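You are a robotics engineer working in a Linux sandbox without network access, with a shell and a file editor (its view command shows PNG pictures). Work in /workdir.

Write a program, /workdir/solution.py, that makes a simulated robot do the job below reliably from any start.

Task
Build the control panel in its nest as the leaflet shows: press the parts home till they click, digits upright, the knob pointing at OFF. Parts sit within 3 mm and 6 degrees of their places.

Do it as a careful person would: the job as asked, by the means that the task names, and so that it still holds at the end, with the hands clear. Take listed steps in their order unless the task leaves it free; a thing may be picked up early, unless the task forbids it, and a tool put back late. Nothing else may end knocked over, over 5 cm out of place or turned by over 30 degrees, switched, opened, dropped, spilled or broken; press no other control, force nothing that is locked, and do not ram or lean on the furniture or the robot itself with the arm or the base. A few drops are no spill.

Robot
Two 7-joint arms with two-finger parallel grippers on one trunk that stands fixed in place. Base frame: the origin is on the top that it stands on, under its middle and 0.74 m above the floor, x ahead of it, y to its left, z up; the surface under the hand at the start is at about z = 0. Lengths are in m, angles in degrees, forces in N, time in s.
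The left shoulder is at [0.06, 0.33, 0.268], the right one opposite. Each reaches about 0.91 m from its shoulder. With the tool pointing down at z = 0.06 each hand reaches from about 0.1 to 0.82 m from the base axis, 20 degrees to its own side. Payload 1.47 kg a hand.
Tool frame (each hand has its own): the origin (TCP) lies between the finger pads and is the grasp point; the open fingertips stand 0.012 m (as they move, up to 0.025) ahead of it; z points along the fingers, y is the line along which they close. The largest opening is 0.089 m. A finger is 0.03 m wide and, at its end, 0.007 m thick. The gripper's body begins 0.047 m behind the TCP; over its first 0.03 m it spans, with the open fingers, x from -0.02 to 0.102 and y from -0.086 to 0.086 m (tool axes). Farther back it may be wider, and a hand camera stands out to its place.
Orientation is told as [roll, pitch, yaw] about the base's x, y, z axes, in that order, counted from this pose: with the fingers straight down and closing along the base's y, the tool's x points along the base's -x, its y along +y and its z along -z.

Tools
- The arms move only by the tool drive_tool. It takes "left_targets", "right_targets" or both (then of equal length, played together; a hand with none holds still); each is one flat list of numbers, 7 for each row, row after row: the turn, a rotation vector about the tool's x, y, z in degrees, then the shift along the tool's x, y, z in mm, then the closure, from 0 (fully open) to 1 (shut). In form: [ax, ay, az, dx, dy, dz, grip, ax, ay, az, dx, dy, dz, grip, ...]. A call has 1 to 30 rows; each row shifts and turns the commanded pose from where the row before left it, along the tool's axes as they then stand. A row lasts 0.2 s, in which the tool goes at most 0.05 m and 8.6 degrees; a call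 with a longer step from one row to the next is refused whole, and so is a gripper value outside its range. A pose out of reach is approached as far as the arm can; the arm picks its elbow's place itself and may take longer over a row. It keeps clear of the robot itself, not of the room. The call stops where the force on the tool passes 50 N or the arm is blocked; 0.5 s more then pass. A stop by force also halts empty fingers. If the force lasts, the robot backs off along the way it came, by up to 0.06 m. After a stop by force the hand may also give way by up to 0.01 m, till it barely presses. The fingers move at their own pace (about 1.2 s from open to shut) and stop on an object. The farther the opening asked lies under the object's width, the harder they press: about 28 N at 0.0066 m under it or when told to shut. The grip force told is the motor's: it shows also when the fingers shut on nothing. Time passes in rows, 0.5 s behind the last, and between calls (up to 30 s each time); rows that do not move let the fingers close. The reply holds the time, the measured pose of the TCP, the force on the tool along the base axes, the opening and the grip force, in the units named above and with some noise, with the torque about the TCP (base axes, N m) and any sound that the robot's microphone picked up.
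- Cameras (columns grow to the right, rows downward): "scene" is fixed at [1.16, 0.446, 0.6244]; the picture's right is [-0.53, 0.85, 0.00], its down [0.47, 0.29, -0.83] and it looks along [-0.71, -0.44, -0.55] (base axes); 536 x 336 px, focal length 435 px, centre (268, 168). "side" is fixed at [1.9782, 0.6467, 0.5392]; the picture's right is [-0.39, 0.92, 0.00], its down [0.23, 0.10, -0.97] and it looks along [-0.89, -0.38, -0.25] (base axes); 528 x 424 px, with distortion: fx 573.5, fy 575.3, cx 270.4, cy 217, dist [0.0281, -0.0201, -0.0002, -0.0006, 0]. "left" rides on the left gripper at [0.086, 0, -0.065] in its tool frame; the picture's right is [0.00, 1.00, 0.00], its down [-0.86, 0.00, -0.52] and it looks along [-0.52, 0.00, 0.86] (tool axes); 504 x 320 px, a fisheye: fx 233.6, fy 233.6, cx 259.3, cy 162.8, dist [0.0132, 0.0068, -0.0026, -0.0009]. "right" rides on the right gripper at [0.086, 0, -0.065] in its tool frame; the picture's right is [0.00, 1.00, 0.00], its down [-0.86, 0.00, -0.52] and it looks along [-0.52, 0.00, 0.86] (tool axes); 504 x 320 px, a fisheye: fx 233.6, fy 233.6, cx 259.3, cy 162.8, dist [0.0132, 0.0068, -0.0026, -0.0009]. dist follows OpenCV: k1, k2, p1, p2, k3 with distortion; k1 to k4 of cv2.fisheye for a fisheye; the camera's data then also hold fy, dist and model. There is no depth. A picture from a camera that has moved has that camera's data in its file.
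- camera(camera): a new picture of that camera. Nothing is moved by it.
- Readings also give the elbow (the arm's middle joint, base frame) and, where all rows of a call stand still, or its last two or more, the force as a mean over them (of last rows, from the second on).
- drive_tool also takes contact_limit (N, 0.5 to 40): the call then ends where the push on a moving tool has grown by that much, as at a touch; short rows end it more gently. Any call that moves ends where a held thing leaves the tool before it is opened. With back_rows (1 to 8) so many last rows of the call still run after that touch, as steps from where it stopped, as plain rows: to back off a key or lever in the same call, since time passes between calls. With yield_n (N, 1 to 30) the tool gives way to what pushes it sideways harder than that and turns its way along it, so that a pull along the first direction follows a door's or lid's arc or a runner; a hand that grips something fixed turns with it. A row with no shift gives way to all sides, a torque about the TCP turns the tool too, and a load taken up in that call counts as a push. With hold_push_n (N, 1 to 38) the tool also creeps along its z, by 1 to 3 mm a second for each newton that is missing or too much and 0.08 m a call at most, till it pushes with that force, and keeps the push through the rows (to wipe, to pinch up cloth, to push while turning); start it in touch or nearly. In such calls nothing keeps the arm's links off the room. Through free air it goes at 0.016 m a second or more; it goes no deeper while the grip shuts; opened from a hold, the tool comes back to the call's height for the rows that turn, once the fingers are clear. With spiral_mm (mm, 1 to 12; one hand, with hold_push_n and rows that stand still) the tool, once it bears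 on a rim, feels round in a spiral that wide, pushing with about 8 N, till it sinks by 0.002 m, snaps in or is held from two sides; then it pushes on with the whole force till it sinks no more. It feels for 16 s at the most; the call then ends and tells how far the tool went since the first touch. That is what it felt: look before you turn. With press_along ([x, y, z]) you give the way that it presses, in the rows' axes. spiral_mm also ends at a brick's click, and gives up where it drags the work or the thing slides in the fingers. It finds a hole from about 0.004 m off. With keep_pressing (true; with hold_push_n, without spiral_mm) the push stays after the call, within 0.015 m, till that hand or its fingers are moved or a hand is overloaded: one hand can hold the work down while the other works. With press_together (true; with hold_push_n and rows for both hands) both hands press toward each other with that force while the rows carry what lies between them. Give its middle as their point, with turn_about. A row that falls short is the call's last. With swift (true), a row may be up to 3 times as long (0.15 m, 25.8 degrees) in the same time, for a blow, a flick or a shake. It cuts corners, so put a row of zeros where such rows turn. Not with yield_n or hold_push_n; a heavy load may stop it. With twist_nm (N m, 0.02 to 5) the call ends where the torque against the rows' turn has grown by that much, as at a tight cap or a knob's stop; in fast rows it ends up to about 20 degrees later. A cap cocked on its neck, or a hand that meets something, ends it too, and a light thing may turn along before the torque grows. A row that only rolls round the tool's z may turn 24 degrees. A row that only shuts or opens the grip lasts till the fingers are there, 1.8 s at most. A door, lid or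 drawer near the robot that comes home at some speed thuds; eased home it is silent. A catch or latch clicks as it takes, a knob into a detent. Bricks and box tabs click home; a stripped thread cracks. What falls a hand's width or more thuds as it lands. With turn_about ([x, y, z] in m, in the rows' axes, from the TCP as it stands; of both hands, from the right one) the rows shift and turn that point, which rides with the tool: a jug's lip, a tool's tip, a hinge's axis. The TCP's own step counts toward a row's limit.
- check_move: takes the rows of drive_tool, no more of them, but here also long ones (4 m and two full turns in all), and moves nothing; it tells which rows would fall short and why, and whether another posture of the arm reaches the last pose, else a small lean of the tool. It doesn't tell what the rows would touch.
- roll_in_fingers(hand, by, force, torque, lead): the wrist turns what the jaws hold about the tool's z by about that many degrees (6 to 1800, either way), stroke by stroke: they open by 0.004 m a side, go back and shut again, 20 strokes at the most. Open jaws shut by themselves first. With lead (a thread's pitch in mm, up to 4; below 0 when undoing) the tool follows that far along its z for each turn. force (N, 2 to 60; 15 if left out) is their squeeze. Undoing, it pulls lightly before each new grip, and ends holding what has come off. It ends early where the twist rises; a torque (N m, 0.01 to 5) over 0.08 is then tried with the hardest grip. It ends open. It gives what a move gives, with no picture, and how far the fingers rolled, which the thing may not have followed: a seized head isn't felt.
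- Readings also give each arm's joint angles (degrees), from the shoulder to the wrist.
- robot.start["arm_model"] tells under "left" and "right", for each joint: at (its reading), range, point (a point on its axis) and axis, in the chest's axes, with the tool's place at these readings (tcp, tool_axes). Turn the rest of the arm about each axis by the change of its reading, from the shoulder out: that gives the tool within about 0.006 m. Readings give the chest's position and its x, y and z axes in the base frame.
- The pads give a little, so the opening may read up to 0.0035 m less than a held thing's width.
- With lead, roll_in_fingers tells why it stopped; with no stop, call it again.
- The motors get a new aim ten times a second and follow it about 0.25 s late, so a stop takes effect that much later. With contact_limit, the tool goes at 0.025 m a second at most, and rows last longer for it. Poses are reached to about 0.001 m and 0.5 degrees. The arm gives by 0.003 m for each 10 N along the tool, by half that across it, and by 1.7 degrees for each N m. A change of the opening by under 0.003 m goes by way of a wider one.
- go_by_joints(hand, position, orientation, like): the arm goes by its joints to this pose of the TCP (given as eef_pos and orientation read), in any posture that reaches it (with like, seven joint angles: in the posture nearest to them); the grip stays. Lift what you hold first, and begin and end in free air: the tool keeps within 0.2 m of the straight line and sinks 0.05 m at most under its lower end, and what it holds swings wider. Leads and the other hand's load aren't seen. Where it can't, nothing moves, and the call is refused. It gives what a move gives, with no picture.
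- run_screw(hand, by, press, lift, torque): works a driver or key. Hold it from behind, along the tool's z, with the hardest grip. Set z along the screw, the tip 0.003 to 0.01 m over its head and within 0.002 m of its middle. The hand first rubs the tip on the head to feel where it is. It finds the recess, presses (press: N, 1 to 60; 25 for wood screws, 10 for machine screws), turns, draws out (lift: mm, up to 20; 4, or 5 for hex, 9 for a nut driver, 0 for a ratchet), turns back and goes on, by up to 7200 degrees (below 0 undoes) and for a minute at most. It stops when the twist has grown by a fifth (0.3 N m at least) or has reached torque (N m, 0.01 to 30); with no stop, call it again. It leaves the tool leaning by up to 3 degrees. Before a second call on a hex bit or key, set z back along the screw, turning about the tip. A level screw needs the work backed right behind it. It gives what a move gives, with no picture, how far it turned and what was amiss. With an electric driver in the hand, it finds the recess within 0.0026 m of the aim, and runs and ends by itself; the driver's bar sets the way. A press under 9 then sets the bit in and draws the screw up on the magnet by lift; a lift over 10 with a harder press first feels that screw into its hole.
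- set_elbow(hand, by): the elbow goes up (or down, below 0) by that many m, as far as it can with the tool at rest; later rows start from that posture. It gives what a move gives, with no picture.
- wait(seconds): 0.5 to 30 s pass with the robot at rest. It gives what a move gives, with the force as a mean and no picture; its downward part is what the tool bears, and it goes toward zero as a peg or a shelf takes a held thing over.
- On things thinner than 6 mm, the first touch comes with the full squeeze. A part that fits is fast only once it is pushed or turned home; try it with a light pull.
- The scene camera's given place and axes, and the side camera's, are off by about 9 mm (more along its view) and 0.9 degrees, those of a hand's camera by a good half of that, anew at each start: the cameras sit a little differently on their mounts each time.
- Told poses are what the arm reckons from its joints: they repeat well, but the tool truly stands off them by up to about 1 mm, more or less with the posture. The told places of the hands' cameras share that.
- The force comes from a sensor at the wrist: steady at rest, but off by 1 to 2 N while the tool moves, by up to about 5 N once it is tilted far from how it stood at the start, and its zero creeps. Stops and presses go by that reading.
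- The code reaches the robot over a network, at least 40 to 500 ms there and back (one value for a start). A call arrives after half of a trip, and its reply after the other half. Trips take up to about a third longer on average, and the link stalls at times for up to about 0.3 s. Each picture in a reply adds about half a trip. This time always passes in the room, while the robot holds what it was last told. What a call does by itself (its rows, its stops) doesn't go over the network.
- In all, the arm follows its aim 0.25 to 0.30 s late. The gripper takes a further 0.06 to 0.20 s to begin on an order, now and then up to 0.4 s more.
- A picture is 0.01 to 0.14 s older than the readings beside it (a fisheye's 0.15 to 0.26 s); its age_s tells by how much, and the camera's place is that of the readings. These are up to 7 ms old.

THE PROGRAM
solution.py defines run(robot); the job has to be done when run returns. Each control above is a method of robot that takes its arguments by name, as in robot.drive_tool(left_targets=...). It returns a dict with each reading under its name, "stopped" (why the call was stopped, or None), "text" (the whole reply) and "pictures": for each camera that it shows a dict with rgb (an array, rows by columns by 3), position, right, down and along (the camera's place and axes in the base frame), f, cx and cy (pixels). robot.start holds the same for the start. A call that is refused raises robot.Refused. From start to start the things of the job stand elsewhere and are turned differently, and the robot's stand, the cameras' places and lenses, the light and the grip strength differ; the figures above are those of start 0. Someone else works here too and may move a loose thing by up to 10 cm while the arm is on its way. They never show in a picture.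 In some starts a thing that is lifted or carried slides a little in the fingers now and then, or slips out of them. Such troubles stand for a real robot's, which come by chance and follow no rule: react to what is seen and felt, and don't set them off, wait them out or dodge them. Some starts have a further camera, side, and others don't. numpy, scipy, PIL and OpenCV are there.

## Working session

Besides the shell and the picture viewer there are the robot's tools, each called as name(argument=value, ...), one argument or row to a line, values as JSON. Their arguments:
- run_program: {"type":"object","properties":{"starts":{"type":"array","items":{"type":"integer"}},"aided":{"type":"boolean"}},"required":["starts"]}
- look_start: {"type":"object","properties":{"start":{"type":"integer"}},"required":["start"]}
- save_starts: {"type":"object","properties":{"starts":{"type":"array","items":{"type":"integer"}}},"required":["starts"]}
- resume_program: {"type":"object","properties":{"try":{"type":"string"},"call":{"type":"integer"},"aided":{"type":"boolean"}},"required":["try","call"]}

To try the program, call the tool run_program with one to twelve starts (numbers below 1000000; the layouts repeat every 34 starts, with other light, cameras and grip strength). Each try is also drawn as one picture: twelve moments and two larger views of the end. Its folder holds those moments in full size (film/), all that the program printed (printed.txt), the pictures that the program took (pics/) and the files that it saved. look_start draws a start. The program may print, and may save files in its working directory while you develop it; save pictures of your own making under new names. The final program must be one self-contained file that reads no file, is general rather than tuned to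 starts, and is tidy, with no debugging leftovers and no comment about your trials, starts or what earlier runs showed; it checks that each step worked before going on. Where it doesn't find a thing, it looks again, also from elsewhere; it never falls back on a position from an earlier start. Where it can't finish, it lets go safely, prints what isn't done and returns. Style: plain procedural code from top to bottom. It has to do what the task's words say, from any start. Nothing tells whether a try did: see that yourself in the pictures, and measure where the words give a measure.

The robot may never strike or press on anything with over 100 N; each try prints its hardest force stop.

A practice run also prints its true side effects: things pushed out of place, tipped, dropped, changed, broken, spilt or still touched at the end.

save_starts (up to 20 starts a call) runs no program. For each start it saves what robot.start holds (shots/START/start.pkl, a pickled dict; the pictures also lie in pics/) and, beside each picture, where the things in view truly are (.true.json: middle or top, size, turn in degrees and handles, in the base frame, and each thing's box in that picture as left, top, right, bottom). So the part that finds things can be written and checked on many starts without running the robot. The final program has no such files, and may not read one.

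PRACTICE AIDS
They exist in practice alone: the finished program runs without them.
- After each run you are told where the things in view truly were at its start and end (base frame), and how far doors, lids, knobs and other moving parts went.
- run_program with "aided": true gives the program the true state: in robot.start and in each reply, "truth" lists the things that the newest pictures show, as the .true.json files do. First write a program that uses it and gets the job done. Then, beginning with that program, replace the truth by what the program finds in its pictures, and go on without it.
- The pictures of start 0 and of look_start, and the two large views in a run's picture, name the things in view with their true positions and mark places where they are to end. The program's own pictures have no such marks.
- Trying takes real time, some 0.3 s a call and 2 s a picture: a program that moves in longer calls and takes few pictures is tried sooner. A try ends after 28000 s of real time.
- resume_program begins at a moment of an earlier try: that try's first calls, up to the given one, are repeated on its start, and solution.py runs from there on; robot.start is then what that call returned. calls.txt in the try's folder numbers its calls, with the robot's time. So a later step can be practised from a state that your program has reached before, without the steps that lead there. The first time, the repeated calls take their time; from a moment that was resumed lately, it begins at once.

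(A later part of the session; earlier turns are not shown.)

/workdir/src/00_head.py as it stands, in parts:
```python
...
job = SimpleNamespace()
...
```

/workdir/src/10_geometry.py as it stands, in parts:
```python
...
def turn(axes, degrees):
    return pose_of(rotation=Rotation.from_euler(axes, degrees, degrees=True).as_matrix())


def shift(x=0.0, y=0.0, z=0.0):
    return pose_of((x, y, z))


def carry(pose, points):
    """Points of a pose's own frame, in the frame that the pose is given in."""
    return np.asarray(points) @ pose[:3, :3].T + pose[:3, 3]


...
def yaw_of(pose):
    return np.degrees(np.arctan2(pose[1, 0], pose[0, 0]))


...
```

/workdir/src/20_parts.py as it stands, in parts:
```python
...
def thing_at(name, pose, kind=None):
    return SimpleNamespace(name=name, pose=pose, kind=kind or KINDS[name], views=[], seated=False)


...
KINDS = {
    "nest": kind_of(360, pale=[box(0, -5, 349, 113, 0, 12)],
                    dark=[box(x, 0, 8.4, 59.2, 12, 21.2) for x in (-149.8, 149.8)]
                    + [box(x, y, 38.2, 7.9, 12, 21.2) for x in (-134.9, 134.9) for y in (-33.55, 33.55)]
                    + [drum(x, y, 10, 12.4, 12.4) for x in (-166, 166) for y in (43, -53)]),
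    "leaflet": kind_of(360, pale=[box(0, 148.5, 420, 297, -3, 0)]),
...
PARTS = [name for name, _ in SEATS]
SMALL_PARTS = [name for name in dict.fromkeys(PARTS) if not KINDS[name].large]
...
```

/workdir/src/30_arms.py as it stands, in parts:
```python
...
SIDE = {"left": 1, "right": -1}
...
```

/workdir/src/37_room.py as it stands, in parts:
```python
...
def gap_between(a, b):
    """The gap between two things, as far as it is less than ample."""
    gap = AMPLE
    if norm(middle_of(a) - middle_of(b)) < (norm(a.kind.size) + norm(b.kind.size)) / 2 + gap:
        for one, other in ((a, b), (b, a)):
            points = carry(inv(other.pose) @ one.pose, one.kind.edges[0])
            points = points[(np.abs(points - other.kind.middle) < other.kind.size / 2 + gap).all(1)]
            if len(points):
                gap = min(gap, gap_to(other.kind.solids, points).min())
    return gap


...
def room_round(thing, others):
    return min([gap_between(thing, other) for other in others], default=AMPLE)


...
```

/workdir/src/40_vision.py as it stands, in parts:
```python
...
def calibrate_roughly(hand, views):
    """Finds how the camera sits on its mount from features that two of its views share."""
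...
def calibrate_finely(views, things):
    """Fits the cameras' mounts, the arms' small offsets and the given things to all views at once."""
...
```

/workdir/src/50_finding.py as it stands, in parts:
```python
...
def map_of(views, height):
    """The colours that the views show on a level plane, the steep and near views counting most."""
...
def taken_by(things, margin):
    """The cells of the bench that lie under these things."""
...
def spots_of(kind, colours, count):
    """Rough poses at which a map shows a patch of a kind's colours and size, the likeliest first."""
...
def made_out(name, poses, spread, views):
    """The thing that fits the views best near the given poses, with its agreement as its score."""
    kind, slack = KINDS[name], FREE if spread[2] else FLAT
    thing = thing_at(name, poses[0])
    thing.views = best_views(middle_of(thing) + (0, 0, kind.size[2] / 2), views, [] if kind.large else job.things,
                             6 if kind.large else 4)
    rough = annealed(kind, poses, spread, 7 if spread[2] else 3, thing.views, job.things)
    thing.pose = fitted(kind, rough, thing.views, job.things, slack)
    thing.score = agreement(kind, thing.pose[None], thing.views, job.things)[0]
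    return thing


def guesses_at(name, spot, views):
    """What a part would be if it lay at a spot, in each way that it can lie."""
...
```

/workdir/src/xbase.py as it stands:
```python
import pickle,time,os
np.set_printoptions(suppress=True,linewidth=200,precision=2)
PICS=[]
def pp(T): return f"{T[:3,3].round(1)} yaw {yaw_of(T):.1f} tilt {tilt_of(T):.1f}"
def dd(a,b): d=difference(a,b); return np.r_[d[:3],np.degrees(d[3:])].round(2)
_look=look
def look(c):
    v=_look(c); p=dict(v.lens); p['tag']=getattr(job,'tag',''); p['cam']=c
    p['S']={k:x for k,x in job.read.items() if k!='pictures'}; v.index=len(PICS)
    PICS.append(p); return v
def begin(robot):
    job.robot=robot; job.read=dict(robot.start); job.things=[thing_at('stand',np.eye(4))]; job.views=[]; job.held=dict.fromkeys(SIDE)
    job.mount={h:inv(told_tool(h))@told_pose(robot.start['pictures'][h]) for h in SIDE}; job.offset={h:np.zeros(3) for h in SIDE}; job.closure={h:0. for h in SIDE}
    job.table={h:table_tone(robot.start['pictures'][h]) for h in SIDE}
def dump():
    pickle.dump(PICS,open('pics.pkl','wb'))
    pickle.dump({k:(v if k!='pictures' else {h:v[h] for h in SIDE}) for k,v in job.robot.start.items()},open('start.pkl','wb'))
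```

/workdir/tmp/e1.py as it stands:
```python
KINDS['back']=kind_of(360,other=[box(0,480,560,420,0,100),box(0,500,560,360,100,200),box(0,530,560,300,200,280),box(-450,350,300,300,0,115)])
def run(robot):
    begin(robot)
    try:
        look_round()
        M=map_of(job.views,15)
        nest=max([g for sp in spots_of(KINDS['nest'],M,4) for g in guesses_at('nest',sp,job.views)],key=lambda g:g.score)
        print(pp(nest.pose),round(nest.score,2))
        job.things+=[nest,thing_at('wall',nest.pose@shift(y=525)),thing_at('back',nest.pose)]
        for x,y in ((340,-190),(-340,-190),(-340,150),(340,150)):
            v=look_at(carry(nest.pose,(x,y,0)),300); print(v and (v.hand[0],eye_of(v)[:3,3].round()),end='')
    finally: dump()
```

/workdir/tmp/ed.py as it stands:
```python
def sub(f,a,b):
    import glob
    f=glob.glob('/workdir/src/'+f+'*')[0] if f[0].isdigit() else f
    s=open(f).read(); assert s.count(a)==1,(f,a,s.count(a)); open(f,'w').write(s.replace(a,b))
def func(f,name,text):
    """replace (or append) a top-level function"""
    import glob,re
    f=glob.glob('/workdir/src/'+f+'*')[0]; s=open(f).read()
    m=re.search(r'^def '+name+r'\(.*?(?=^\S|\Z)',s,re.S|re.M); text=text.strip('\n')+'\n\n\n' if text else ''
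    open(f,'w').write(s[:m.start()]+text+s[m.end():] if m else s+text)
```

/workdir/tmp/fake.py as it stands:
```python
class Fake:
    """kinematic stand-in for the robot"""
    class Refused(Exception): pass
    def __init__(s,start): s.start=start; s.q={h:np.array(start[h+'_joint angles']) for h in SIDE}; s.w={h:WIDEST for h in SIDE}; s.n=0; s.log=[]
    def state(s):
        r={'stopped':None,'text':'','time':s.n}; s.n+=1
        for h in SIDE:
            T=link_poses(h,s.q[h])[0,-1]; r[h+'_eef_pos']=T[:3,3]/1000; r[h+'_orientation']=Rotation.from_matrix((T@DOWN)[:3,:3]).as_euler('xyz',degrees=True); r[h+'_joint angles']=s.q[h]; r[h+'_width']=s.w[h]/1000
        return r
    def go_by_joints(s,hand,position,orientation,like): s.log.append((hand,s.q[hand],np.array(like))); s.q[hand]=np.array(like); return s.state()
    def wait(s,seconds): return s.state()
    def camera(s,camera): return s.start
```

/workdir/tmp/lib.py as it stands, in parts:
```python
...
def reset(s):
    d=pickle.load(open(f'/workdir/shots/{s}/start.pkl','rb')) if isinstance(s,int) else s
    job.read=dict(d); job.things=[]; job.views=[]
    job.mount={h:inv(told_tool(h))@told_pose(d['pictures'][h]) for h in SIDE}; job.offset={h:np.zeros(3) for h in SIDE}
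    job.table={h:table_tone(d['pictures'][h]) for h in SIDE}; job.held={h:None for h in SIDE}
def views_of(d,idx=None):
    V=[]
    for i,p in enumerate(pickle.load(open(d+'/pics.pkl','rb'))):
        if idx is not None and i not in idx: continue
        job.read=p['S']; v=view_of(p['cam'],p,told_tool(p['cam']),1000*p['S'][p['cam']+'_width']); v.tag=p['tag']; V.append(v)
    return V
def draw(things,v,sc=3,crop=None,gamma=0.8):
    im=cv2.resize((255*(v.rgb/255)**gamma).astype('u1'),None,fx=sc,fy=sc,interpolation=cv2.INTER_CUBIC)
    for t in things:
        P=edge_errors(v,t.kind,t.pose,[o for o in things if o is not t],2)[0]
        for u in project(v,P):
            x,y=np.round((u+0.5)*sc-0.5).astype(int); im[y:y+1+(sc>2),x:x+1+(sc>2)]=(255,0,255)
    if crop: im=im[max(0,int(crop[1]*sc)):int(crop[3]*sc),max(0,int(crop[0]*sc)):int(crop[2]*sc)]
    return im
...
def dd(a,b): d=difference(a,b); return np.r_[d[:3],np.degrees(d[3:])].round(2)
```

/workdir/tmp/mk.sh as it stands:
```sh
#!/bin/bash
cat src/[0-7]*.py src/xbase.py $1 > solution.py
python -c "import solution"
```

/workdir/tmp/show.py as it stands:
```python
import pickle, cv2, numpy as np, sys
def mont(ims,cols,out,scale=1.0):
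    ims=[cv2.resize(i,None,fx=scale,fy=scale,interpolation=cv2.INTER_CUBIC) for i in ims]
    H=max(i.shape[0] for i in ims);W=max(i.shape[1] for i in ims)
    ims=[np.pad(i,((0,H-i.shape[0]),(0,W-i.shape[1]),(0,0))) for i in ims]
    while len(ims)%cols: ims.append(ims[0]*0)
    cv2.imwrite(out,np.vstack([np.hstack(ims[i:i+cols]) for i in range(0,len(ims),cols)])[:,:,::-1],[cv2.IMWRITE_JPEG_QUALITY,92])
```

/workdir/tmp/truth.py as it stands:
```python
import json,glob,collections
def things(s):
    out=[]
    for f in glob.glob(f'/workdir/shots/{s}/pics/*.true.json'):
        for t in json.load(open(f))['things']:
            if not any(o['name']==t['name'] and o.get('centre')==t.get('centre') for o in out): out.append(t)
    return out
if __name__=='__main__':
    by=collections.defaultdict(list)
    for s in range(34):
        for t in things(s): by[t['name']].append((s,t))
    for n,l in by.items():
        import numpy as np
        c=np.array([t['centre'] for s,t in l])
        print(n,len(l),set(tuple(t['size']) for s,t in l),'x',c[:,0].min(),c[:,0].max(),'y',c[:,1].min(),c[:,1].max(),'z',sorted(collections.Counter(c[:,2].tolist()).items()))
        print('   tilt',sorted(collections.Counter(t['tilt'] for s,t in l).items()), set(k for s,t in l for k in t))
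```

run_program(
  starts=[8,9,22],
  aided=true,
)

```text
start 8: the program ran to its end; ended at 86 s after 56 calls; force stops 0; side effects: none; picture: runs/017_start8/film.png
truly, at the start (base frame, m): panel housing middle [0.525, 0.207, 0.015], turned -82.0 degrees; circuit board middle [0.6, -0.172, 0.029], turned 22.0 degrees; light ring middle [0.693, 0.198, 0.013], turned -78.0 degrees; relay middle [0.638, 0.121, 0.009], turned 90.0 degrees; relay middle [0.89, -0.098, 0.009], turned 88.0 degrees; display module middle [0.753, 0.014, 0.01], turned -103.0 degrees; buzzer middle [0.608, 0.077, 0.009], turned 101.0 degrees; fascia middle [0.316, -0.217, 0.012], turned 108.0 degrees; red power button middle [0.268, 0.12, 0.009], turned -160.0 degrees; grey option button middle [0.341, 0.019, 0.009], turned 151.0 degrees; grey option button middle [0.313, 0.15, 0.009], turned -20.0 degrees; grey option button middle [0.077, -0.029, 0.009], turned -120.0 degrees; grey option button middle [0.357, 0.064, 0.009], turned -127.0 degrees; grey option button middle [0.208, -0.061, 0.009], turned 12.0 degrees; green start button middle [0.163, -0.054, 0.009], turned 138.0 degrees; display window middle [0.386, 0.12, 0.006], turned -40.0 degrees
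truly, at the end (base frame, m): panel housing middle [0.525, 0.207, 0.015], turned -82.0 degrees; circuit board middle [0.6, -0.172, 0.029], turned 22.0 degrees; light ring middle [0.693, 0.198, 0.013], turned -78.0 degrees; relay middle [0.638, 0.121, 0.009], turned 90.0 degrees; relay middle [0.89, -0.098, 0.009], turned 88.0 degrees; display module middle [0.753, 0.014, 0.01], turned -103.0 degrees; buzzer middle [0.608, 0.077, 0.009], turned 101.0 degrees; fascia middle [0.316, -0.217, 0.012], turned 108.0 degrees; red power button middle [0.268, 0.12, 0.009], turned -160.0 degrees; grey option button middle [0.341, 0.019, 0.009], turned 151.0 degrees; grey option button middle [0.313, 0.15, 0.009], turned -20.0 degrees; grey option button middle [0.077, -0.029, 0.009], turned -120.0 degrees; grey option button middle [0.357, 0.064, 0.009], turned -127.0 degrees; grey option button middle [0.208, -0.061, 0.009], turned 12.0 degrees; green start button middle [0.163, -0.054, 0.009], turned 138.0 degrees; display window middle [0.386, 0.12, 0.006], turned -40.0 degrees
[470.4 -50.2  -0. ] yaw 180.0 tilt 0.0 0.75
('l', array([130., 141., 287.]))('l', array([809., 139., 287.]))('r', array([ 811., -199.,  307.]))('r', array([ 132., -200.,  308.]))

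start 9: the program ran to its end; ended at 92 s after 57 calls; force stops 0; side effects: none; picture: runs/017_start9/film.png
truly, at the start (base frame, m): panel housing middle [0.743, 0.18, 0.015], turned 149.0 degrees; circuit board middle [0.492, -0.016, 0.034], turned 161.0 degrees; light ring middle [0.776, -0.075, 0.013], turned 176.0 degrees; relay middle [0.74, -0.023, 0.009], turned 43.0 degrees; relay middle [0.519, 0.152, 0.009], turned 48.0 degrees; display module middle [0.673, -0.27, 0.01], turned -159.0 degrees; buzzer middle [0.846, -0.185, 0.009], turned 162.0 degrees; fascia middle [0.368, -0.243, 0.012], turned -173.0 degrees; red power button middle [0.474, -0.143, 0.009], turned -25.0 degrees; grey option button middle [0.27, 0.233, 0.009], turned -91.0 degrees; grey option button middle [0.247, 0.108, 0.009], turned -127.0 degrees; grey option button middle [0.202, -0.082, 0.009], turned -146.0 degrees; grey option button middle [0.286, -0.072, 0.009], turned -87.0 degrees; grey option button middle [0.358, -0.109, 0.009], turned -28.0 degrees; green start button middle [0.074, 0.096, 0.009], turned -109.0 degrees; display window middle [0.414, -0.276, 0.006], turned 37.0 degrees
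truly, at the end (base frame, m): panel housing middle [0.743, 0.18, 0.015], turned 149.0 degrees; circuit board middle [0.492, -0.016, 0.034], turned 161.0 degrees; light ring middle [0.776, -0.075, 0.013], turned 176.0 degrees; relay middle [0.74, -0.023, 0.009], turned 43.0 degrees; relay middle [0.519, 0.152, 0.009], turned 48.0 degrees; display module middle [0.673, -0.27, 0.01], turned -159.0 degrees; buzzer middle [0.846, -0.185, 0.009], turned 162.0 degrees; fascia middle [0.368, -0.243, 0.012], turned -173.0 degrees; red power button middle [0.474, -0.143, 0.009], turned -25.0 degrees; grey option button middle [0.27, 0.233, 0.009], turned -91.0 degrees; grey option button middle [0.247, 0.108, 0.009], turned -127.0 degrees; grey option button middle [0.202, -0.082, 0.009], turned -146.0 degrees; grey option button middle [0.286, -0.072, 0.009], turned -87.0 degrees; grey option button middle [0.358, -0.109, 0.009], turned -28.0 degrees; green start button middle [0.074, 0.096, 0.009], turned -109.0 degrees; display window middle [0.414, -0.276, 0.006], turned 37.0 degrees
[519.9 -51.    0. ] yaw 179.6 tilt 0.0 0.58
('l', array([182., 141., 299.]))('l', array([861., 135., 299.]))('r', array([ 860., -203.,  300.]))('r', array([ 178., -198.,  300.]))

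start 22: the program ran to its end; ended at 82 s after 55 calls; force stops 0; side effects: none; picture: runs/017_start22/film.png
truly, at the start (base frame, m): panel housing middle [0.519, 0.077, 0.015], turned 180.0 degrees; circuit board middle [0.679, -0.224, 0.033], turned -175.0 degrees; light ring middle [0.865, -0.024, 0.013], turned -15.0 degrees; relay middle [0.86, -0.11, 0.009], turned 52.0 degrees; relay middle [0.771, 0.004, 0.009], turned 168.0 degrees; display module middle [0.771, -0.071, 0.01], turned -150.0 degrees; buzzer middle [0.504, -0.204, 0.009], turned -119.0 degrees; fascia middle [0.322, -0.263, 0.006], turned 179.0 degrees; red power button middle [0.331, 0.165, 0.009], turned -40.0 degrees; grey option button middle [0.533, 0.195, 0.009], turned -77.0 degrees; grey option button middle [0.58, 0.039, 0.007], turned 179.0 degrees; grey option button middle [0.142, -0.195, 0.009], turned -137.0 degrees; grey option button middle [0.344, 0.067, 0.009], turned 52.0 degrees; grey option button middle [0.312, -0.041, 0.009], turned -156.0 degrees; green start button middle [0.129, 0.058, 0.009], turned -10.0 degrees; display window middle [0.423, 0.156, 0.006], turned 34.0 degrees
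truly, at the end (base frame, m): panel housing middle [0.519, 0.077, 0.015], turned 180.0 degrees; circuit board middle [0.679, -0.224, 0.033], turned -175.0 degrees; light ring middle [0.865, -0.024, 0.013], turned -15.0 degrees; relay middle [0.86, -0.11, 0.009], turned 52.0 degrees; relay middle [0.771, 0.004, 0.009], turned 168.0 degrees; display module middle [0.771, -0.071, 0.01], turned -150.0 degrees; buzzer middle [0.504, -0.204, 0.009], turned -119.0 degrees; fascia middle [0.322, -0.263, 0.006], turned 179.0 degrees; red power button middle [0.331, 0.165, 0.009], turned -40.0 degrees; grey option button middle [0.533, 0.195, 0.009], turned -77.0 degrees; grey option button middle [0.58, 0.039, 0.007], turned 179.0 degrees; grey option button middle [0.142, -0.195, 0.009], turned -137.0 degrees; grey option button middle [0.344, 0.067, 0.009], turned 52.0 degrees; grey option button middle [0.312, -0.041, 0.009], turned -156.0 degrees; green start button middle [0.129, 0.058, 0.009], turned -10.0 degrees; display window middle [0.423, 0.156, 0.006], turned 34.0 degrees
[519.2 -49.9   0. ] yaw 180.0 tilt 0.0 0.78
('l', array([179., 141., 303.]))('l', array([860., 139., 302.]))('r', array([ 861., -194.,  305.]))('r', array([ 174., -202.,  305.]))
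```

```bash
cd /workdir; python - <<'E'
exec(open('tmp/ed.py').read())
sub('src/xbase.py','def begin(robot):\n    job.robot=robot;','''class Spy:
    def __init__(s,r): s.r=r; s.truth=None
    def __getattr__(s,n): return getattr(s.r,n)
    def camera(s,camera):
        x=s.r.camera(camera=camera); s.truth=x.get('truth'); return x
def begin(robot):
    job.robot=Spy(robot);''')
sub('src/xbase.py',"p['cam']=c\n","p['cam']=c; p['truth']=job.robot.truth\n")
E
bash tmp/mk.sh tmp/e1.py
```

```text
(no output)
```

run_program(
  starts=[10,16,21,24,26,28,33],
  aided=true,
)

```text
start 10: the program ran to its end; ended at 96 s after 56 calls; force stops 0; side effects: none; picture: runs/018_start10/film.png
truly, at the start (base frame, m): panel housing middle [0.443, 0.199, 0.015], turned 1.0 degrees; circuit board middle [0.511, -0.144, 0.033], turned 108.0 degrees; light ring middle [0.701, -0.014, 0.013], turned 105.0 degrees; relay middle [0.68, -0.273, 0.009], turned 33.0 degrees; relay middle [0.836, 0.037, 0.009], turned -94.0 degrees; display module middle [0.703, -0.096, 0.01], turned 27.0 degrees; buzzer middle [0.637, -0.224, 0.009], turned 162.0 degrees; fascia middle [0.254, -0.18, 0.016], turned -158.0 degrees; red power button middle [0.237, -0.072, 0.009], turned -45.0 degrees; grey option button middle [0.161, -0.059, 0.009], turned 23.0 degrees; grey option button middle [0.199, 0.215, 0.009], turned -81.0 degrees; grey option button middle [0.256, -0.036, 0.009], turned -140.0 degrees; grey option button middle [0.436, 0.021, 0.009], turned 28.0 degrees; grey option button middle [0.25, 0.08, 0.009], turned -161.0 degrees; green start button middle [0.184, 0.26, 0.009], turned 115.0 degrees; display window middle [0.477, -0.213, 0.006], turned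 62.0 degrees
truly, at the end (base frame, m): panel housing middle [0.443, 0.199, 0.015], turned 1.0 degrees; circuit board middle [0.511, -0.144, 0.033], turned 108.0 degrees; light ring middle [0.701, -0.014, 0.013], turned 105.0 degrees; relay middle [0.68, -0.273, 0.009], turned 33.0 degrees; relay middle [0.836, 0.037, 0.009], turned -94.0 degrees; display module middle [0.703, -0.096, 0.01], turned 27.0 degrees; buzzer middle [0.637, -0.224, 0.009], turned 162.0 degrees; fascia middle [0.254, -0.18, 0.016], turned -158.0 degrees; red power button middle [0.237, -0.072, 0.009], turned -45.0 degrees; grey option button middle [0.161, -0.059, 0.009], turned 23.0 degrees; grey option button middle [0.199, 0.215, 0.009], turned -81.0 degrees; grey option button middle [0.256, -0.036, 0.009], turned -140.0 degrees; grey option button middle [0.436, 0.021, 0.009], turned 28.0 degrees; grey option button middle [0.25, 0.08, 0.009], turned -161.0 degrees; green start button middle [0.184, 0.26, 0.009], turned 115.0 degrees; display window middle [0.477, -0.213, 0.006], turned 62.0 degrees
[468.5 -49.7   0. ] yaw -179.8 tilt 0.0 0.73
('l', array([127., 140., 298.]))('l', array([807., 140., 298.]))('r', array([ 817., -200.,  300.]))('r', array([ 129., -208.,  300.]))

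start 16: the program ran to its end; ended at 81 s after 54 calls; force stops 0; side effects: none; picture: runs/018_start16/film.png
truly, at the start (base frame, m): panel housing middle [0.119, 0.03, 0.015], turned 101.0 degrees; circuit board middle [0.511, 0.369, 0.031], turned 85.0 degrees; light ring middle [0.374, 0.482, 0.013], turned 41.0 degrees; relay middle [0.172, 0.231, 0.009], turned 122.0 degrees; relay middle [0.159, 0.449, 0.009], turned -179.0 degrees; display module middle [0.567, -0.016, 0.01], turned -148.0 degrees; buzzer middle [0.387, 0.304, 0.009], turned 149.0 degrees; fascia middle [0.456, -0.069, 0.016], turned -93.0 degrees; red power button middle [0.622, -0.001, 0.009], turned -123.0 degrees; grey option button middle [0.253, -0.095, 0.009], turned 152.0 degrees; grey option button middle [0.581, -0.068, 0.009], turned -99.0 degrees; grey option button middle [0.362, -0.322, 0.009], turned -134.0 degrees; grey option button middle [0.577, -0.161, 0.009], turned 37.0 degrees; grey option button middle [0.36, -0.186, 0.009], turned 59.0 degrees; green start button middle [0.222, 0.054, 0.009], turned 75.0 degrees; display window middle [0.188, -0.241, 0.006], turned -153.0 degrees
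truly, at the end (base frame, m): panel housing middle [0.119, 0.03, 0.015], turned 101.0 degrees; circuit board middle [0.511, 0.369, 0.031], turned 85.0 degrees; light ring middle [0.374, 0.482, 0.013], turned 41.0 degrees; relay middle [0.172, 0.231, 0.009], turned 122.0 degrees; relay middle [0.159, 0.449, 0.009], turned -179.0 degrees; display module middle [0.567, -0.016, 0.01], turned -148.0 degrees; buzzer middle [0.387, 0.304, 0.009], turned 149.0 degrees; fascia middle [0.456, -0.069, 0.016], turned -93.0 degrees; red power button middle [0.622, -0.001, 0.009], turned -123.0 degrees; grey option button middle [0.253, -0.095, 0.009], turned 152.0 degrees; grey option button middle [0.581, -0.068, 0.009], turned -99.0 degrees; grey option button middle [0.362, -0.322, 0.009], turned -134.0 degrees; grey option button middle [0.577, -0.161, 0.009], turned 37.0 degrees; grey option button middle [0.36, -0.186, 0.009], turned 59.0 degrees; green start button middle [0.222, 0.054, 0.009], turned 75.0 degrees; display window middle [0.188, -0.241, 0.006], turned -153.0 degrees
[349.9  68.7   0. ] yaw -90.0 tilt 0.0 0.8
('r', array([ 162., -271.,  293.]))('l', array([160., 410., 298.]))('l', array([501., 409., 298.]))('r', array([ 500., -270.,  293.]))

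start 21: the program ran to its end; ended at 77 s after 56 calls; force stops 0; side effects: none; picture: runs/018_start21/film.png
truly, at the start (base frame, m): panel housing middle [0.419, 0.127, 0.015], turned 180.0 degrees; circuit board middle [0.672, -0.102, 0.029], turned -74.0 degrees; light ring middle [0.573, 0.235, 0.013], turned 171.0 degrees; relay middle [0.548, 0.3, 0.009], turned 17.0 degrees; relay middle [0.614, 0.084, 0.009], turned 170.0 degrees; display module middle [0.445, -0.168, 0.01], turned -120.0 degrees; buzzer middle [0.772, 0.136, 0.009], turned 13.0 degrees; fascia middle [0.233, -0.165, 0.012], turned -51.0 degrees; red power button middle [0.192, 0.0, 0.009], turned -115.0 degrees; grey option button middle [0.458, 0.069, 0.009], turned -178.0 degrees; grey option button middle [0.205, 0.211, 0.009], turned 12.0 degrees; grey option button middle [0.131, 0.152, 0.009], turned -138.0 degrees; grey option button middle [0.369, 0.206, 0.009], turned -145.0 degrees; grey option button middle [0.244, 0.078, 0.009], turned -177.0 degrees; green start button middle [-0.015, 0.09, 0.009], turned 112.0 degrees; display window middle [0.09, -0.015, 0.006], turned -89.0 degrees
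truly, at the end (base frame, m): panel housing middle [0.419, 0.127, 0.015], turned 180.0 degrees; circuit board middle [0.672, -0.102, 0.029], turned -74.0 degrees; light ring middle [0.573, 0.235, 0.013], turned 171.0 degrees; relay middle [0.548, 0.3, 0.009], turned 17.0 degrees; relay middle [0.614, 0.084, 0.009], turned 170.0 degrees; display module middle [0.445, -0.168, 0.01], turned -120.0 degrees; buzzer middle [0.772, 0.136, 0.009], turned 13.0 degrees; fascia middle [0.233, -0.165, 0.012], turned -51.0 degrees; red power button middle [0.192, 0.0, 0.009], turned -115.0 degrees; grey option button middle [0.458, 0.069, 0.009], turned -178.0 degrees; grey option button middle [0.205, 0.211, 0.009], turned 12.0 degrees; grey option button middle [0.131, 0.152, 0.009], turned -138.0 degrees; grey option button middle [0.369, 0.206, 0.009], turned -145.0 degrees; grey option button middle [0.244, 0.078, 0.009], turned -177.0 degrees; green start button middle [-0.015, 0.09, 0.009], turned 112.0 degrees; display window middle [0.09, -0.015, 0.006], turned -89.0 degrees
[420.2  -0.3   0. ] yaw -180.0 tilt 0.0 0.76
('l', array([ 82., 196., 306.]))('l', array([756., 184., 305.]))('r', array([ 761., -158.,  296.]))('r', array([  73., -148.,  296.]))

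start 24: the program ran to its end; ended at 108 s after 58 calls; force stops 0; side effects: none; picture: runs/018_start24/film.png
truly, at the start (base frame, m): panel housing middle [0.599, 0.154, 0.015], turned -52.0 degrees; circuit board middle [0.524, -0.198, 0.032], turned 101.0 degrees; light ring middle [0.816, -0.182, 0.013], turned -125.0 degrees; relay middle [0.686, -0.066, 0.009], turned 117.0 degrees; relay middle [0.735, -0.05, 0.009], turned 30.0 degrees; display module middle [0.617, -0.311, 0.01], turned -113.0 degrees; buzzer middle [0.772, 0.013, 0.009], turned 0.0 degrees; fascia middle [0.263, -0.215, 0.012], turned -3.0 degrees; red power button middle [0.093, 0.123, 0.009], turned -115.0 degrees; grey option button middle [0.363, 0.078, 0.009], turned -144.0 degrees; grey option button middle [0.412, 0.204, 0.009], turned 77.0 degrees; grey option button middle [0.215, -0.044, 0.009], turned -60.0 degrees; grey option button middle [0.215, 0.14, 0.009], turned 95.0 degrees; grey option button middle [0.279, 0.18, 0.009], turned -26.0 degrees; green start button middle [0.067, -0.059, 0.009], turned -168.0 degrees; display window middle [0.444, 0.093, 0.006], turned -130.0 degrees
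truly, at the end (base frame, m): panel housing middle [0.599, 0.154, 0.015], turned -52.0 degrees; circuit board middle [0.524, -0.198, 0.032], turned 101.0 degrees; light ring middle [0.816, -0.182, 0.013], turned -125.0 degrees; relay middle [0.686, -0.066, 0.009], turned 117.0 degrees; relay middle [0.735, -0.05, 0.009], turned 30.0 degrees; display module middle [0.617, -0.311, 0.01], turned -113.0 degrees; buzzer middle [0.772, 0.013, 0.009], turned 0.0 degrees; fascia middle [0.263, -0.215, 0.012], turned -3.0 degrees; red power button middle [0.093, 0.123, 0.009], turned -115.0 degrees; grey option button middle [0.363, 0.078, 0.009], turned -144.0 degrees; grey option button middle [0.412, 0.204, 0.009], turned 77.0 degrees; grey option button middle [0.215, -0.044, 0.009], turned -60.0 degrees; grey option button middle [0.215, 0.14, 0.009], turned 95.0 degrees; grey option button middle [0.279, 0.18, 0.009], turned -26.0 degrees; green start button middle [0.067, -0.059, 0.009], turned -168.0 degrees; display window middle [0.444, 0.093, 0.006], turned -130.0 degrees
[469.5 -50.1  -0. ] yaw 179.8 tilt 0.0 0.75
('l', array([131., 141., 295.]))('l', array([811., 138., 295.]))('r', array([ 810., -204.,  293.]))('r', array([ 127., -200.,  293.]))

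start 26: the program ran to its end; ended at 94 s after 62 calls; force stops 0; side effects: none; picture: runs/018_start26/film.png
truly, at the start (base frame, m): panel housing middle [0.139, 0.071, 0.015], turned 98.0 degrees; circuit board middle [0.379, 0.338, 0.023], turned 95.0 degrees; light ring middle [0.149, 0.387, 0.013], turned -9.0 degrees; relay middle [0.231, 0.362, 0.009], turned -156.0 degrees; relay middle [0.235, 0.278, 0.009], turned 119.0 degrees; display module middle [0.013, 0.156, 0.01], turned -66.0 degrees; buzzer middle [0.166, 0.25, 0.009], turned 37.0 degrees; fascia middle [0.388, -0.088, 0.01], turned 22.0 degrees; red power button middle [0.2, -0.168, 0.007], turned 24.0 degrees; grey option button middle [0.125, -0.186, 0.009], turned -90.0 degrees; grey option button middle [0.217, -0.39, 0.009], turned 176.0 degrees; grey option button middle [0.13, -0.141, 0.009], turned -118.0 degrees; grey option button middle [0.457, -0.215, 0.009], turned 146.0 degrees; grey option button middle [0.048, 0.063, 0.009], turned -144.0 degrees; green start button middle [0.092, -0.258, 0.009], turned -153.0 degrees; display window middle [0.064, -0.162, 0.006], turned -154.0 degrees
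truly, at the end (base frame, m): panel housing middle [0.139, 0.071, 0.015], turned 98.0 degrees; circuit board middle [0.379, 0.338, 0.023], turned 95.0 degrees; light ring middle [0.149, 0.387, 0.013], turned -9.0 degrees; relay middle [0.231, 0.362, 0.009], turned -156.0 degrees; relay middle [0.235, 0.278, 0.009], turned 119.0 degrees; display module middle [0.013, 0.156, 0.01], turned -66.0 degrees; buzzer middle [0.166, 0.25, 0.009], turned 37.0 degrees; fascia middle [0.388, -0.088, 0.01], turned 22.0 degrees; red power button middle [0.2, -0.168, 0.007], turned 24.0 degrees; grey option button middle [0.125, -0.186, 0.009], turned -90.0 degrees; grey option button middle [0.217, -0.39, 0.009], turned 176.0 degrees; grey option button middle [0.13, -0.141, 0.009], turned -118.0 degrees; grey option button middle [0.457, -0.215, 0.009], turned 146.0 degrees; grey option button middle [0.048, 0.063, 0.009], turned -144.0 degrees; green start button middle [0.092, -0.258, 0.009], turned -153.0 degrees; display window middle [0.064, -0.162, 0.006], turned -154.0 degrees
[249.9  69.4  -0. ] yaw -90.2 tilt 0.0 0.76
('r', array([  62., -462.,  233.]))('l', array([-42., 359., 284.]))('l', array([400., 408., 306.]))('r', array([ 399., -274.,  301.]))

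start 28: the program ran to its end; ended at 86 s after 56 calls; force stops 0; side effects: none; picture: runs/018_start28/film.png
truly, at the start (base frame, m): panel housing middle [0.509, 0.117, 0.015], turned 178.0 degrees; circuit board middle [0.589, -0.126, 0.033], turned 104.0 degrees; light ring middle [0.766, 0.118, 0.013], turned -2.0 degrees; relay middle [0.728, -0.209, 0.009], turned 9.0 degrees; relay middle [0.755, -0.04, 0.009], turned -83.0 degrees; display module middle [0.84, 0.205, 0.01], turned -2.0 degrees; buzzer middle [0.535, 0.248, 0.009], turned -4.0 degrees; fascia middle [0.251, -0.087, 0.016], turned 168.0 degrees; red power button middle [0.271, 0.131, 0.009], turned -90.0 degrees; grey option button middle [0.444, -0.199, 0.009], turned -154.0 degrees; grey option button middle [0.458, 0.208, 0.009], turned 12.0 degrees; grey option button middle [0.257, 0.172, 0.009], turned -29.0 degrees; grey option button middle [0.32, 0.156, 0.009], turned 89.0 degrees; grey option button middle [0.552, 0.201, 0.009], turned -116.0 degrees; green start button middle [0.194, 0.135, 0.009], turned -24.0 degrees; display window middle [0.172, 0.187, 0.006], turned -155.0 degrees
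truly, at the end (base frame, m): panel housing middle [0.509, 0.117, 0.015], turned 178.0 degrees; circuit board middle [0.589, -0.126, 0.033], turned 104.0 degrees; light ring middle [0.766, 0.118, 0.013], turned -2.0 degrees; relay middle [0.728, -0.209, 0.009], turned 9.0 degrees; relay middle [0.755, -0.04, 0.009], turned -83.0 degrees; display module middle [0.84, 0.205, 0.01], turned -2.0 degrees; buzzer middle [0.535, 0.248, 0.009], turned -4.0 degrees; fascia middle [0.251, -0.087, 0.016], turned 168.0 degrees; red power button middle [0.271, 0.131, 0.009], turned -90.0 degrees; grey option button middle [0.444, -0.199, 0.009], turned -154.0 degrees; grey option button middle [0.458, 0.208, 0.009], turned 12.0 degrees; grey option button middle [0.257, 0.172, 0.009], turned -29.0 degrees; grey option button middle [0.32, 0.156, 0.009], turned 89.0 degrees; grey option button middle [0.552, 0.201, 0.009], turned -116.0 degrees; green start button middle [0.194, 0.135, 0.009], turned -24.0 degrees; display window middle [0.172, 0.187, 0.006], turned -155.0 degrees
[519.    0.3  -0. ] yaw -179.8 tilt 0.0 0.7
('l', array([180., 190., 309.]))('l', array([860., 191., 309.]))('r', array([ 860., -148.,  291.]))('r', array([ 179., -151.,  292.]))

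start 33: the program ran to its end; ended at 82 s after 57 calls; force stops 0; side effects: none; picture: runs/018_start33/film.png
truly, at the start (base frame, m): panel housing middle [0.419, 0.127, 0.015], turned 180.0 degrees; circuit board middle [0.544, -0.128, 0.033], turned -173.0 degrees; light ring middle [0.838, 0.013, 0.013], turned -147.0 degrees; relay middle [0.655, 0.019, 0.009], turned -92.0 degrees; relay middle [0.63, 0.099, 0.009], turned -133.0 degrees; display module middle [0.532, -0.225, 0.01], turned 52.0 degrees; buzzer middle [0.568, -0.06, 0.009], turned -101.0 degrees; fascia middle [0.209, -0.189, 0.011], turned -14.0 degrees; red power button middle [0.026, 0.123, 0.009], turned -148.0 degrees; grey option button middle [0.229, -0.015, 0.009], turned 29.0 degrees; grey option button middle [0.35, -0.071, 0.007], turned -2.0 degrees; grey option button middle [0.318, 0.072, 0.009], turned -91.0 degrees; grey option button middle [0.239, 0.136, 0.009], turned -19.0 degrees; grey option button middle [0.263, 0.271, 0.009], turned 92.0 degrees; green start button middle [0.161, 0.234, 0.009], turned -159.0 degrees; display window middle [0.351, 0.246, 0.006], turned 33.0 degrees
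truly, at the end (base frame, m): panel housing middle [0.419, 0.127, 0.015], turned 180.0 degrees; circuit board middle [0.544, -0.128, 0.033], turned -173.0 degrees; light ring middle [0.838, 0.013, 0.013], turned -147.0 degrees; relay middle [0.655, 0.019, 0.009], turned -92.0 degrees; relay middle [0.63, 0.099, 0.009], turned -133.0 degrees; display module middle [0.532, -0.225, 0.01], turned 52.0 degrees; buzzer middle [0.568, -0.06, 0.009], turned -101.0 degrees; fascia middle [0.209, -0.189, 0.011], turned -14.0 degrees; red power button middle [0.026, 0.123, 0.009], turned -148.0 degrees; grey option button middle [0.229, -0.015, 0.009], turned 29.0 degrees; grey option button middle [0.35, -0.071, 0.007], turned -2.0 degrees; grey option button middle [0.318, 0.072, 0.009], turned -91.0 degrees; grey option button middle [0.239, 0.136, 0.009], turned -19.0 degrees; grey option button middle [0.263, 0.271, 0.009], turned 92.0 degrees; green start button middle [0.161, 0.234, 0.009], turned -159.0 degrees; display window middle [0.351, 0.246, 0.006], turned 33.0 degrees
[419.2   0.2   0. ] yaw -180.0 tilt 0.0 0.77
('l', array([ 77., 188., 300.]))('l', array([761., 190., 300.]))('r', array([ 760., -148.,  302.]))('r', array([  80., -150.,  302.]))
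```

```bash
cd /workdir
python - <<'E'
exec(open('tmp/ed.py').read())
sub('37','carry(inv(other.pose) @ one.pose, one.kind.edges[0])','carry(inv(other.pose) @ one.pose, np.vstack([one.kind.edges[0], one.kind.solids[0][1]]))')
sub('50','7 if spread[2] else 3','8 if max(spread) > 4 and kind.large else 3')
func('50','missing','''
def missing(name):
    return max(PARTS.count(name), 1) - sum(thing.name == name for thing in job.things)


def known(name):
    return next((thing for thing in job.things if thing.name == name), None)


def detect(names, views, floor=0):
    """Adds those of the named things that are missing and that the views show lying on this level."""
    names = [name for name in names if missing(name)]
    if not names:
        return
    colours = map_of(views, floor + (100 if names == ["tester"] else 14))
    colours[taken_by([thing for thing in job.things if names[0] in SMALL_PARTS or thing.name not in ("nest", "board", "fascia")], 0)] = 0
    guesses = [guess for name in names for spot in spots_of(KINDS[name], colours, 3 if KINDS[name].large else 16)
               for guess in guesses_at(name, shift(z=floor) @ spot, views)]
    job.guesses = guesses
    for guess in sorted(guesses, key=lambda guess: -guess.score):
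        if guess.score > 0.45 and missing(guess.name) and room_round(guess, job.things) > (-10 if guess.kind.large else -2.5):
            job.things.append(guess)
''')
E
cat > tmp/t.py <<'E'
exec(open('tmp/lib.py').read())
def one(d):
    s=int(d.split('start')[1]); reset(s); V=job.views=views_of(d); t0=time.time(); o=[]
    for h in SIDE: calibrate_roughly(h,[v for v in V[:12] if v.hand==h])
    job.things=[thing_at('stand',np.eye(4))]
    detect(['nest'],V[:12]); N=known('nest').pose
    L=made_out('leaflet',[N@shift(x,y)@turn('x',60) for x in(-80,0,80) for y in (300,360)],(30,20,0,0,0,5),V[:12]); job.things.append(L)
    detect(['housing','board','fascia','tray'],V[:12]); m=dict(job.mount)
    calibrate_finely(V[:12],[t for t in job.things if t.name in('nest','housing','board','fascia')])
    detect(['tester'],V[:12]); detect(['high rack','low rack'],V)
    print(s,round(time.time()-t0),[dd(m[h],job.mount[h]).round(1) for h in SIDE],' '.join(f"{t.name[:4]} {t.score:.2f}"+(f" {(inv(N)@t.pose)[:2,3].round()} {yaw_of(inv(N)@t.pose):.0f}" if t.name not in PARTS+['nest'] else '') for t in job.things[1:]))
    for t in job.things: t.views=[]
    pickle.dump((job.mount,job.offset,job.things),open(f'tmp/big{s}.pkl','wb'))
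    return draw(job.things,V[9 if s not in(16,26) else 0],1)
from multiprocessing import Pool
mont(Pool(2).map(one,sorted(glob.glob('runs/01[78]_*'))),4,'tmp/a.jpg',0.9)
E
python tmp/t.py
```

```text
9 21 [array([ 0.9,  2. , -0.6,  0.2, -0.1,  0.3]), array([-5.9, -1.8, -4.1, -0.2,  1.2, -0.5])] nest 0.58 leaf 0.35 [119. 278.] -7 fasc 0.88 tray 0.83 [291. -63.] -179 boar 0.72 hous 0.63 low  0.74 [-162.  118.] -180 high 0.70 [162. 121.] -180
10 19 [array([ 2.9, -2.1,  3.6, -0.1, -0.7, -0.8]), array([-0.4,  0.1,  1.1, -0. ,  0. ,  0.2])] nest 0.73 leaf 0.36 [ 66. 280.] -5 fasc 0.88 tray 0.79 [291. -67.] 180 boar 0.72 hous 0.69 low  0.71 [-168.  120.] 180 high 0.55 [162. 118.] -1
24 17 [array([-1.1, -4.4, -1. , -0.7,  0.2,  0. ]), array([ 0.9,  0.5,  0.1,  0.1, -0.2, -0.1])] nest 0.75 leaf 0.36 [111. 319.] 3 fasc 0.84 tray 0.80 [290. -62.] -179 boar 0.68 hous 0.50 low  0.77 [-167.  120.] -180 high 0.67 [121. 137.] -12
26 20 [array([ 0.2, -1.1,  0.1, -0.2, -0. , -0.2]), array([ 2.4, -1.3,  2.2, -0.2, -0.6, -0.1])] nest 0.76 leaf 0.77 [-37. 320.] -0 fasc 0.91 tray 0.82 [342. -46.] -162 boar 0.73 hous 0.54 low  0.70 [-192.   95.] -164 high 0.63 [-192.   95.] -164
22 19 [array([-2.6, -1.5, -2.6, -0.2,  0.6,  0. ]), array([ 0.1, -0.2,  0.5, -0. , -0. , -0. ])] nest 0.78 leaf 0.37 [ 53. 292.] -2 fasc 0.89 tray 0.82 [290. -65.] -180 boar 0.71 hous 0.67 high 0.67 [163. 120.] -180 low  0.65 [170. 120.] -180
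8 18 [array([-3.6,  3.5, -4.3,  0.4,  0.8,  0.9]), array([ 1.4, -0.3,  0.2, -0. , -0.2, -0.1])] nest 0.75 leaf 0.35 [ 97. 338.] 5 fasc 0.82 tray 0.79 [290. -63.] -179 boar 0.63 hous 0.61 high 0.66 [162. 120.] -180 low  0.65 [162. 120.] -180
16 18 [array([ 2.9,  0.6,  1.8,  0.1, -0.6, -0.1]), array([-2.7,  2.9, -0.4,  0.5,  0.5,  0.3])] nest 0.80 leaf 0.61 [-94. 335.] -1 fasc 0.93 tray 0.80 [290. -65.] -180 hous 0.75 boar 0.67
21 18 [array([ 0. , -0.5,  1.1, -0.1, -0. ,  0.2]), array([-0.6, -0.1, -0.1, -0.1,  0.1,  0.1])] nest 0.76 leaf 0.33 [ 56. 332.] 6 fasc 0.90 tray 0.82 [290. -65.] -180 boar 0.74 hous 0.66 low  0.76 [-179.  130.] -173 high 0.72 [163. 120.] 180
28 19 [array([-0.4, -0.4,  0. , -0.1,  0. ,  0.1]), array([-1. ,  4.1, -2.6,  0.5,  0.3,  0.6])] nest 0.70 leaf 0.00 [-80. 300.] -0 fasc 0.90 tray 0.84 [290. -65.] 180 boar 0.69 hous 0.65 low  0.78 [-167.  121.] 180 high 0.65 [163. 120.] 180
33 19 [array([ 1.2, -0.2,  1.2, -0. , -0.3, -0.1]), array([ 1.9,  0.5,  2.6,  0. , -0.4,  0.1])] nest 0.77 leaf 0.37 [ 37. 305.] -1 fasc 0.85 tray 0.83 [291. -65.] 180 boar 0.75 hous 0.67 low  0.72 [163. 120.] 180 high 0.72 [162. 120.] 180
```

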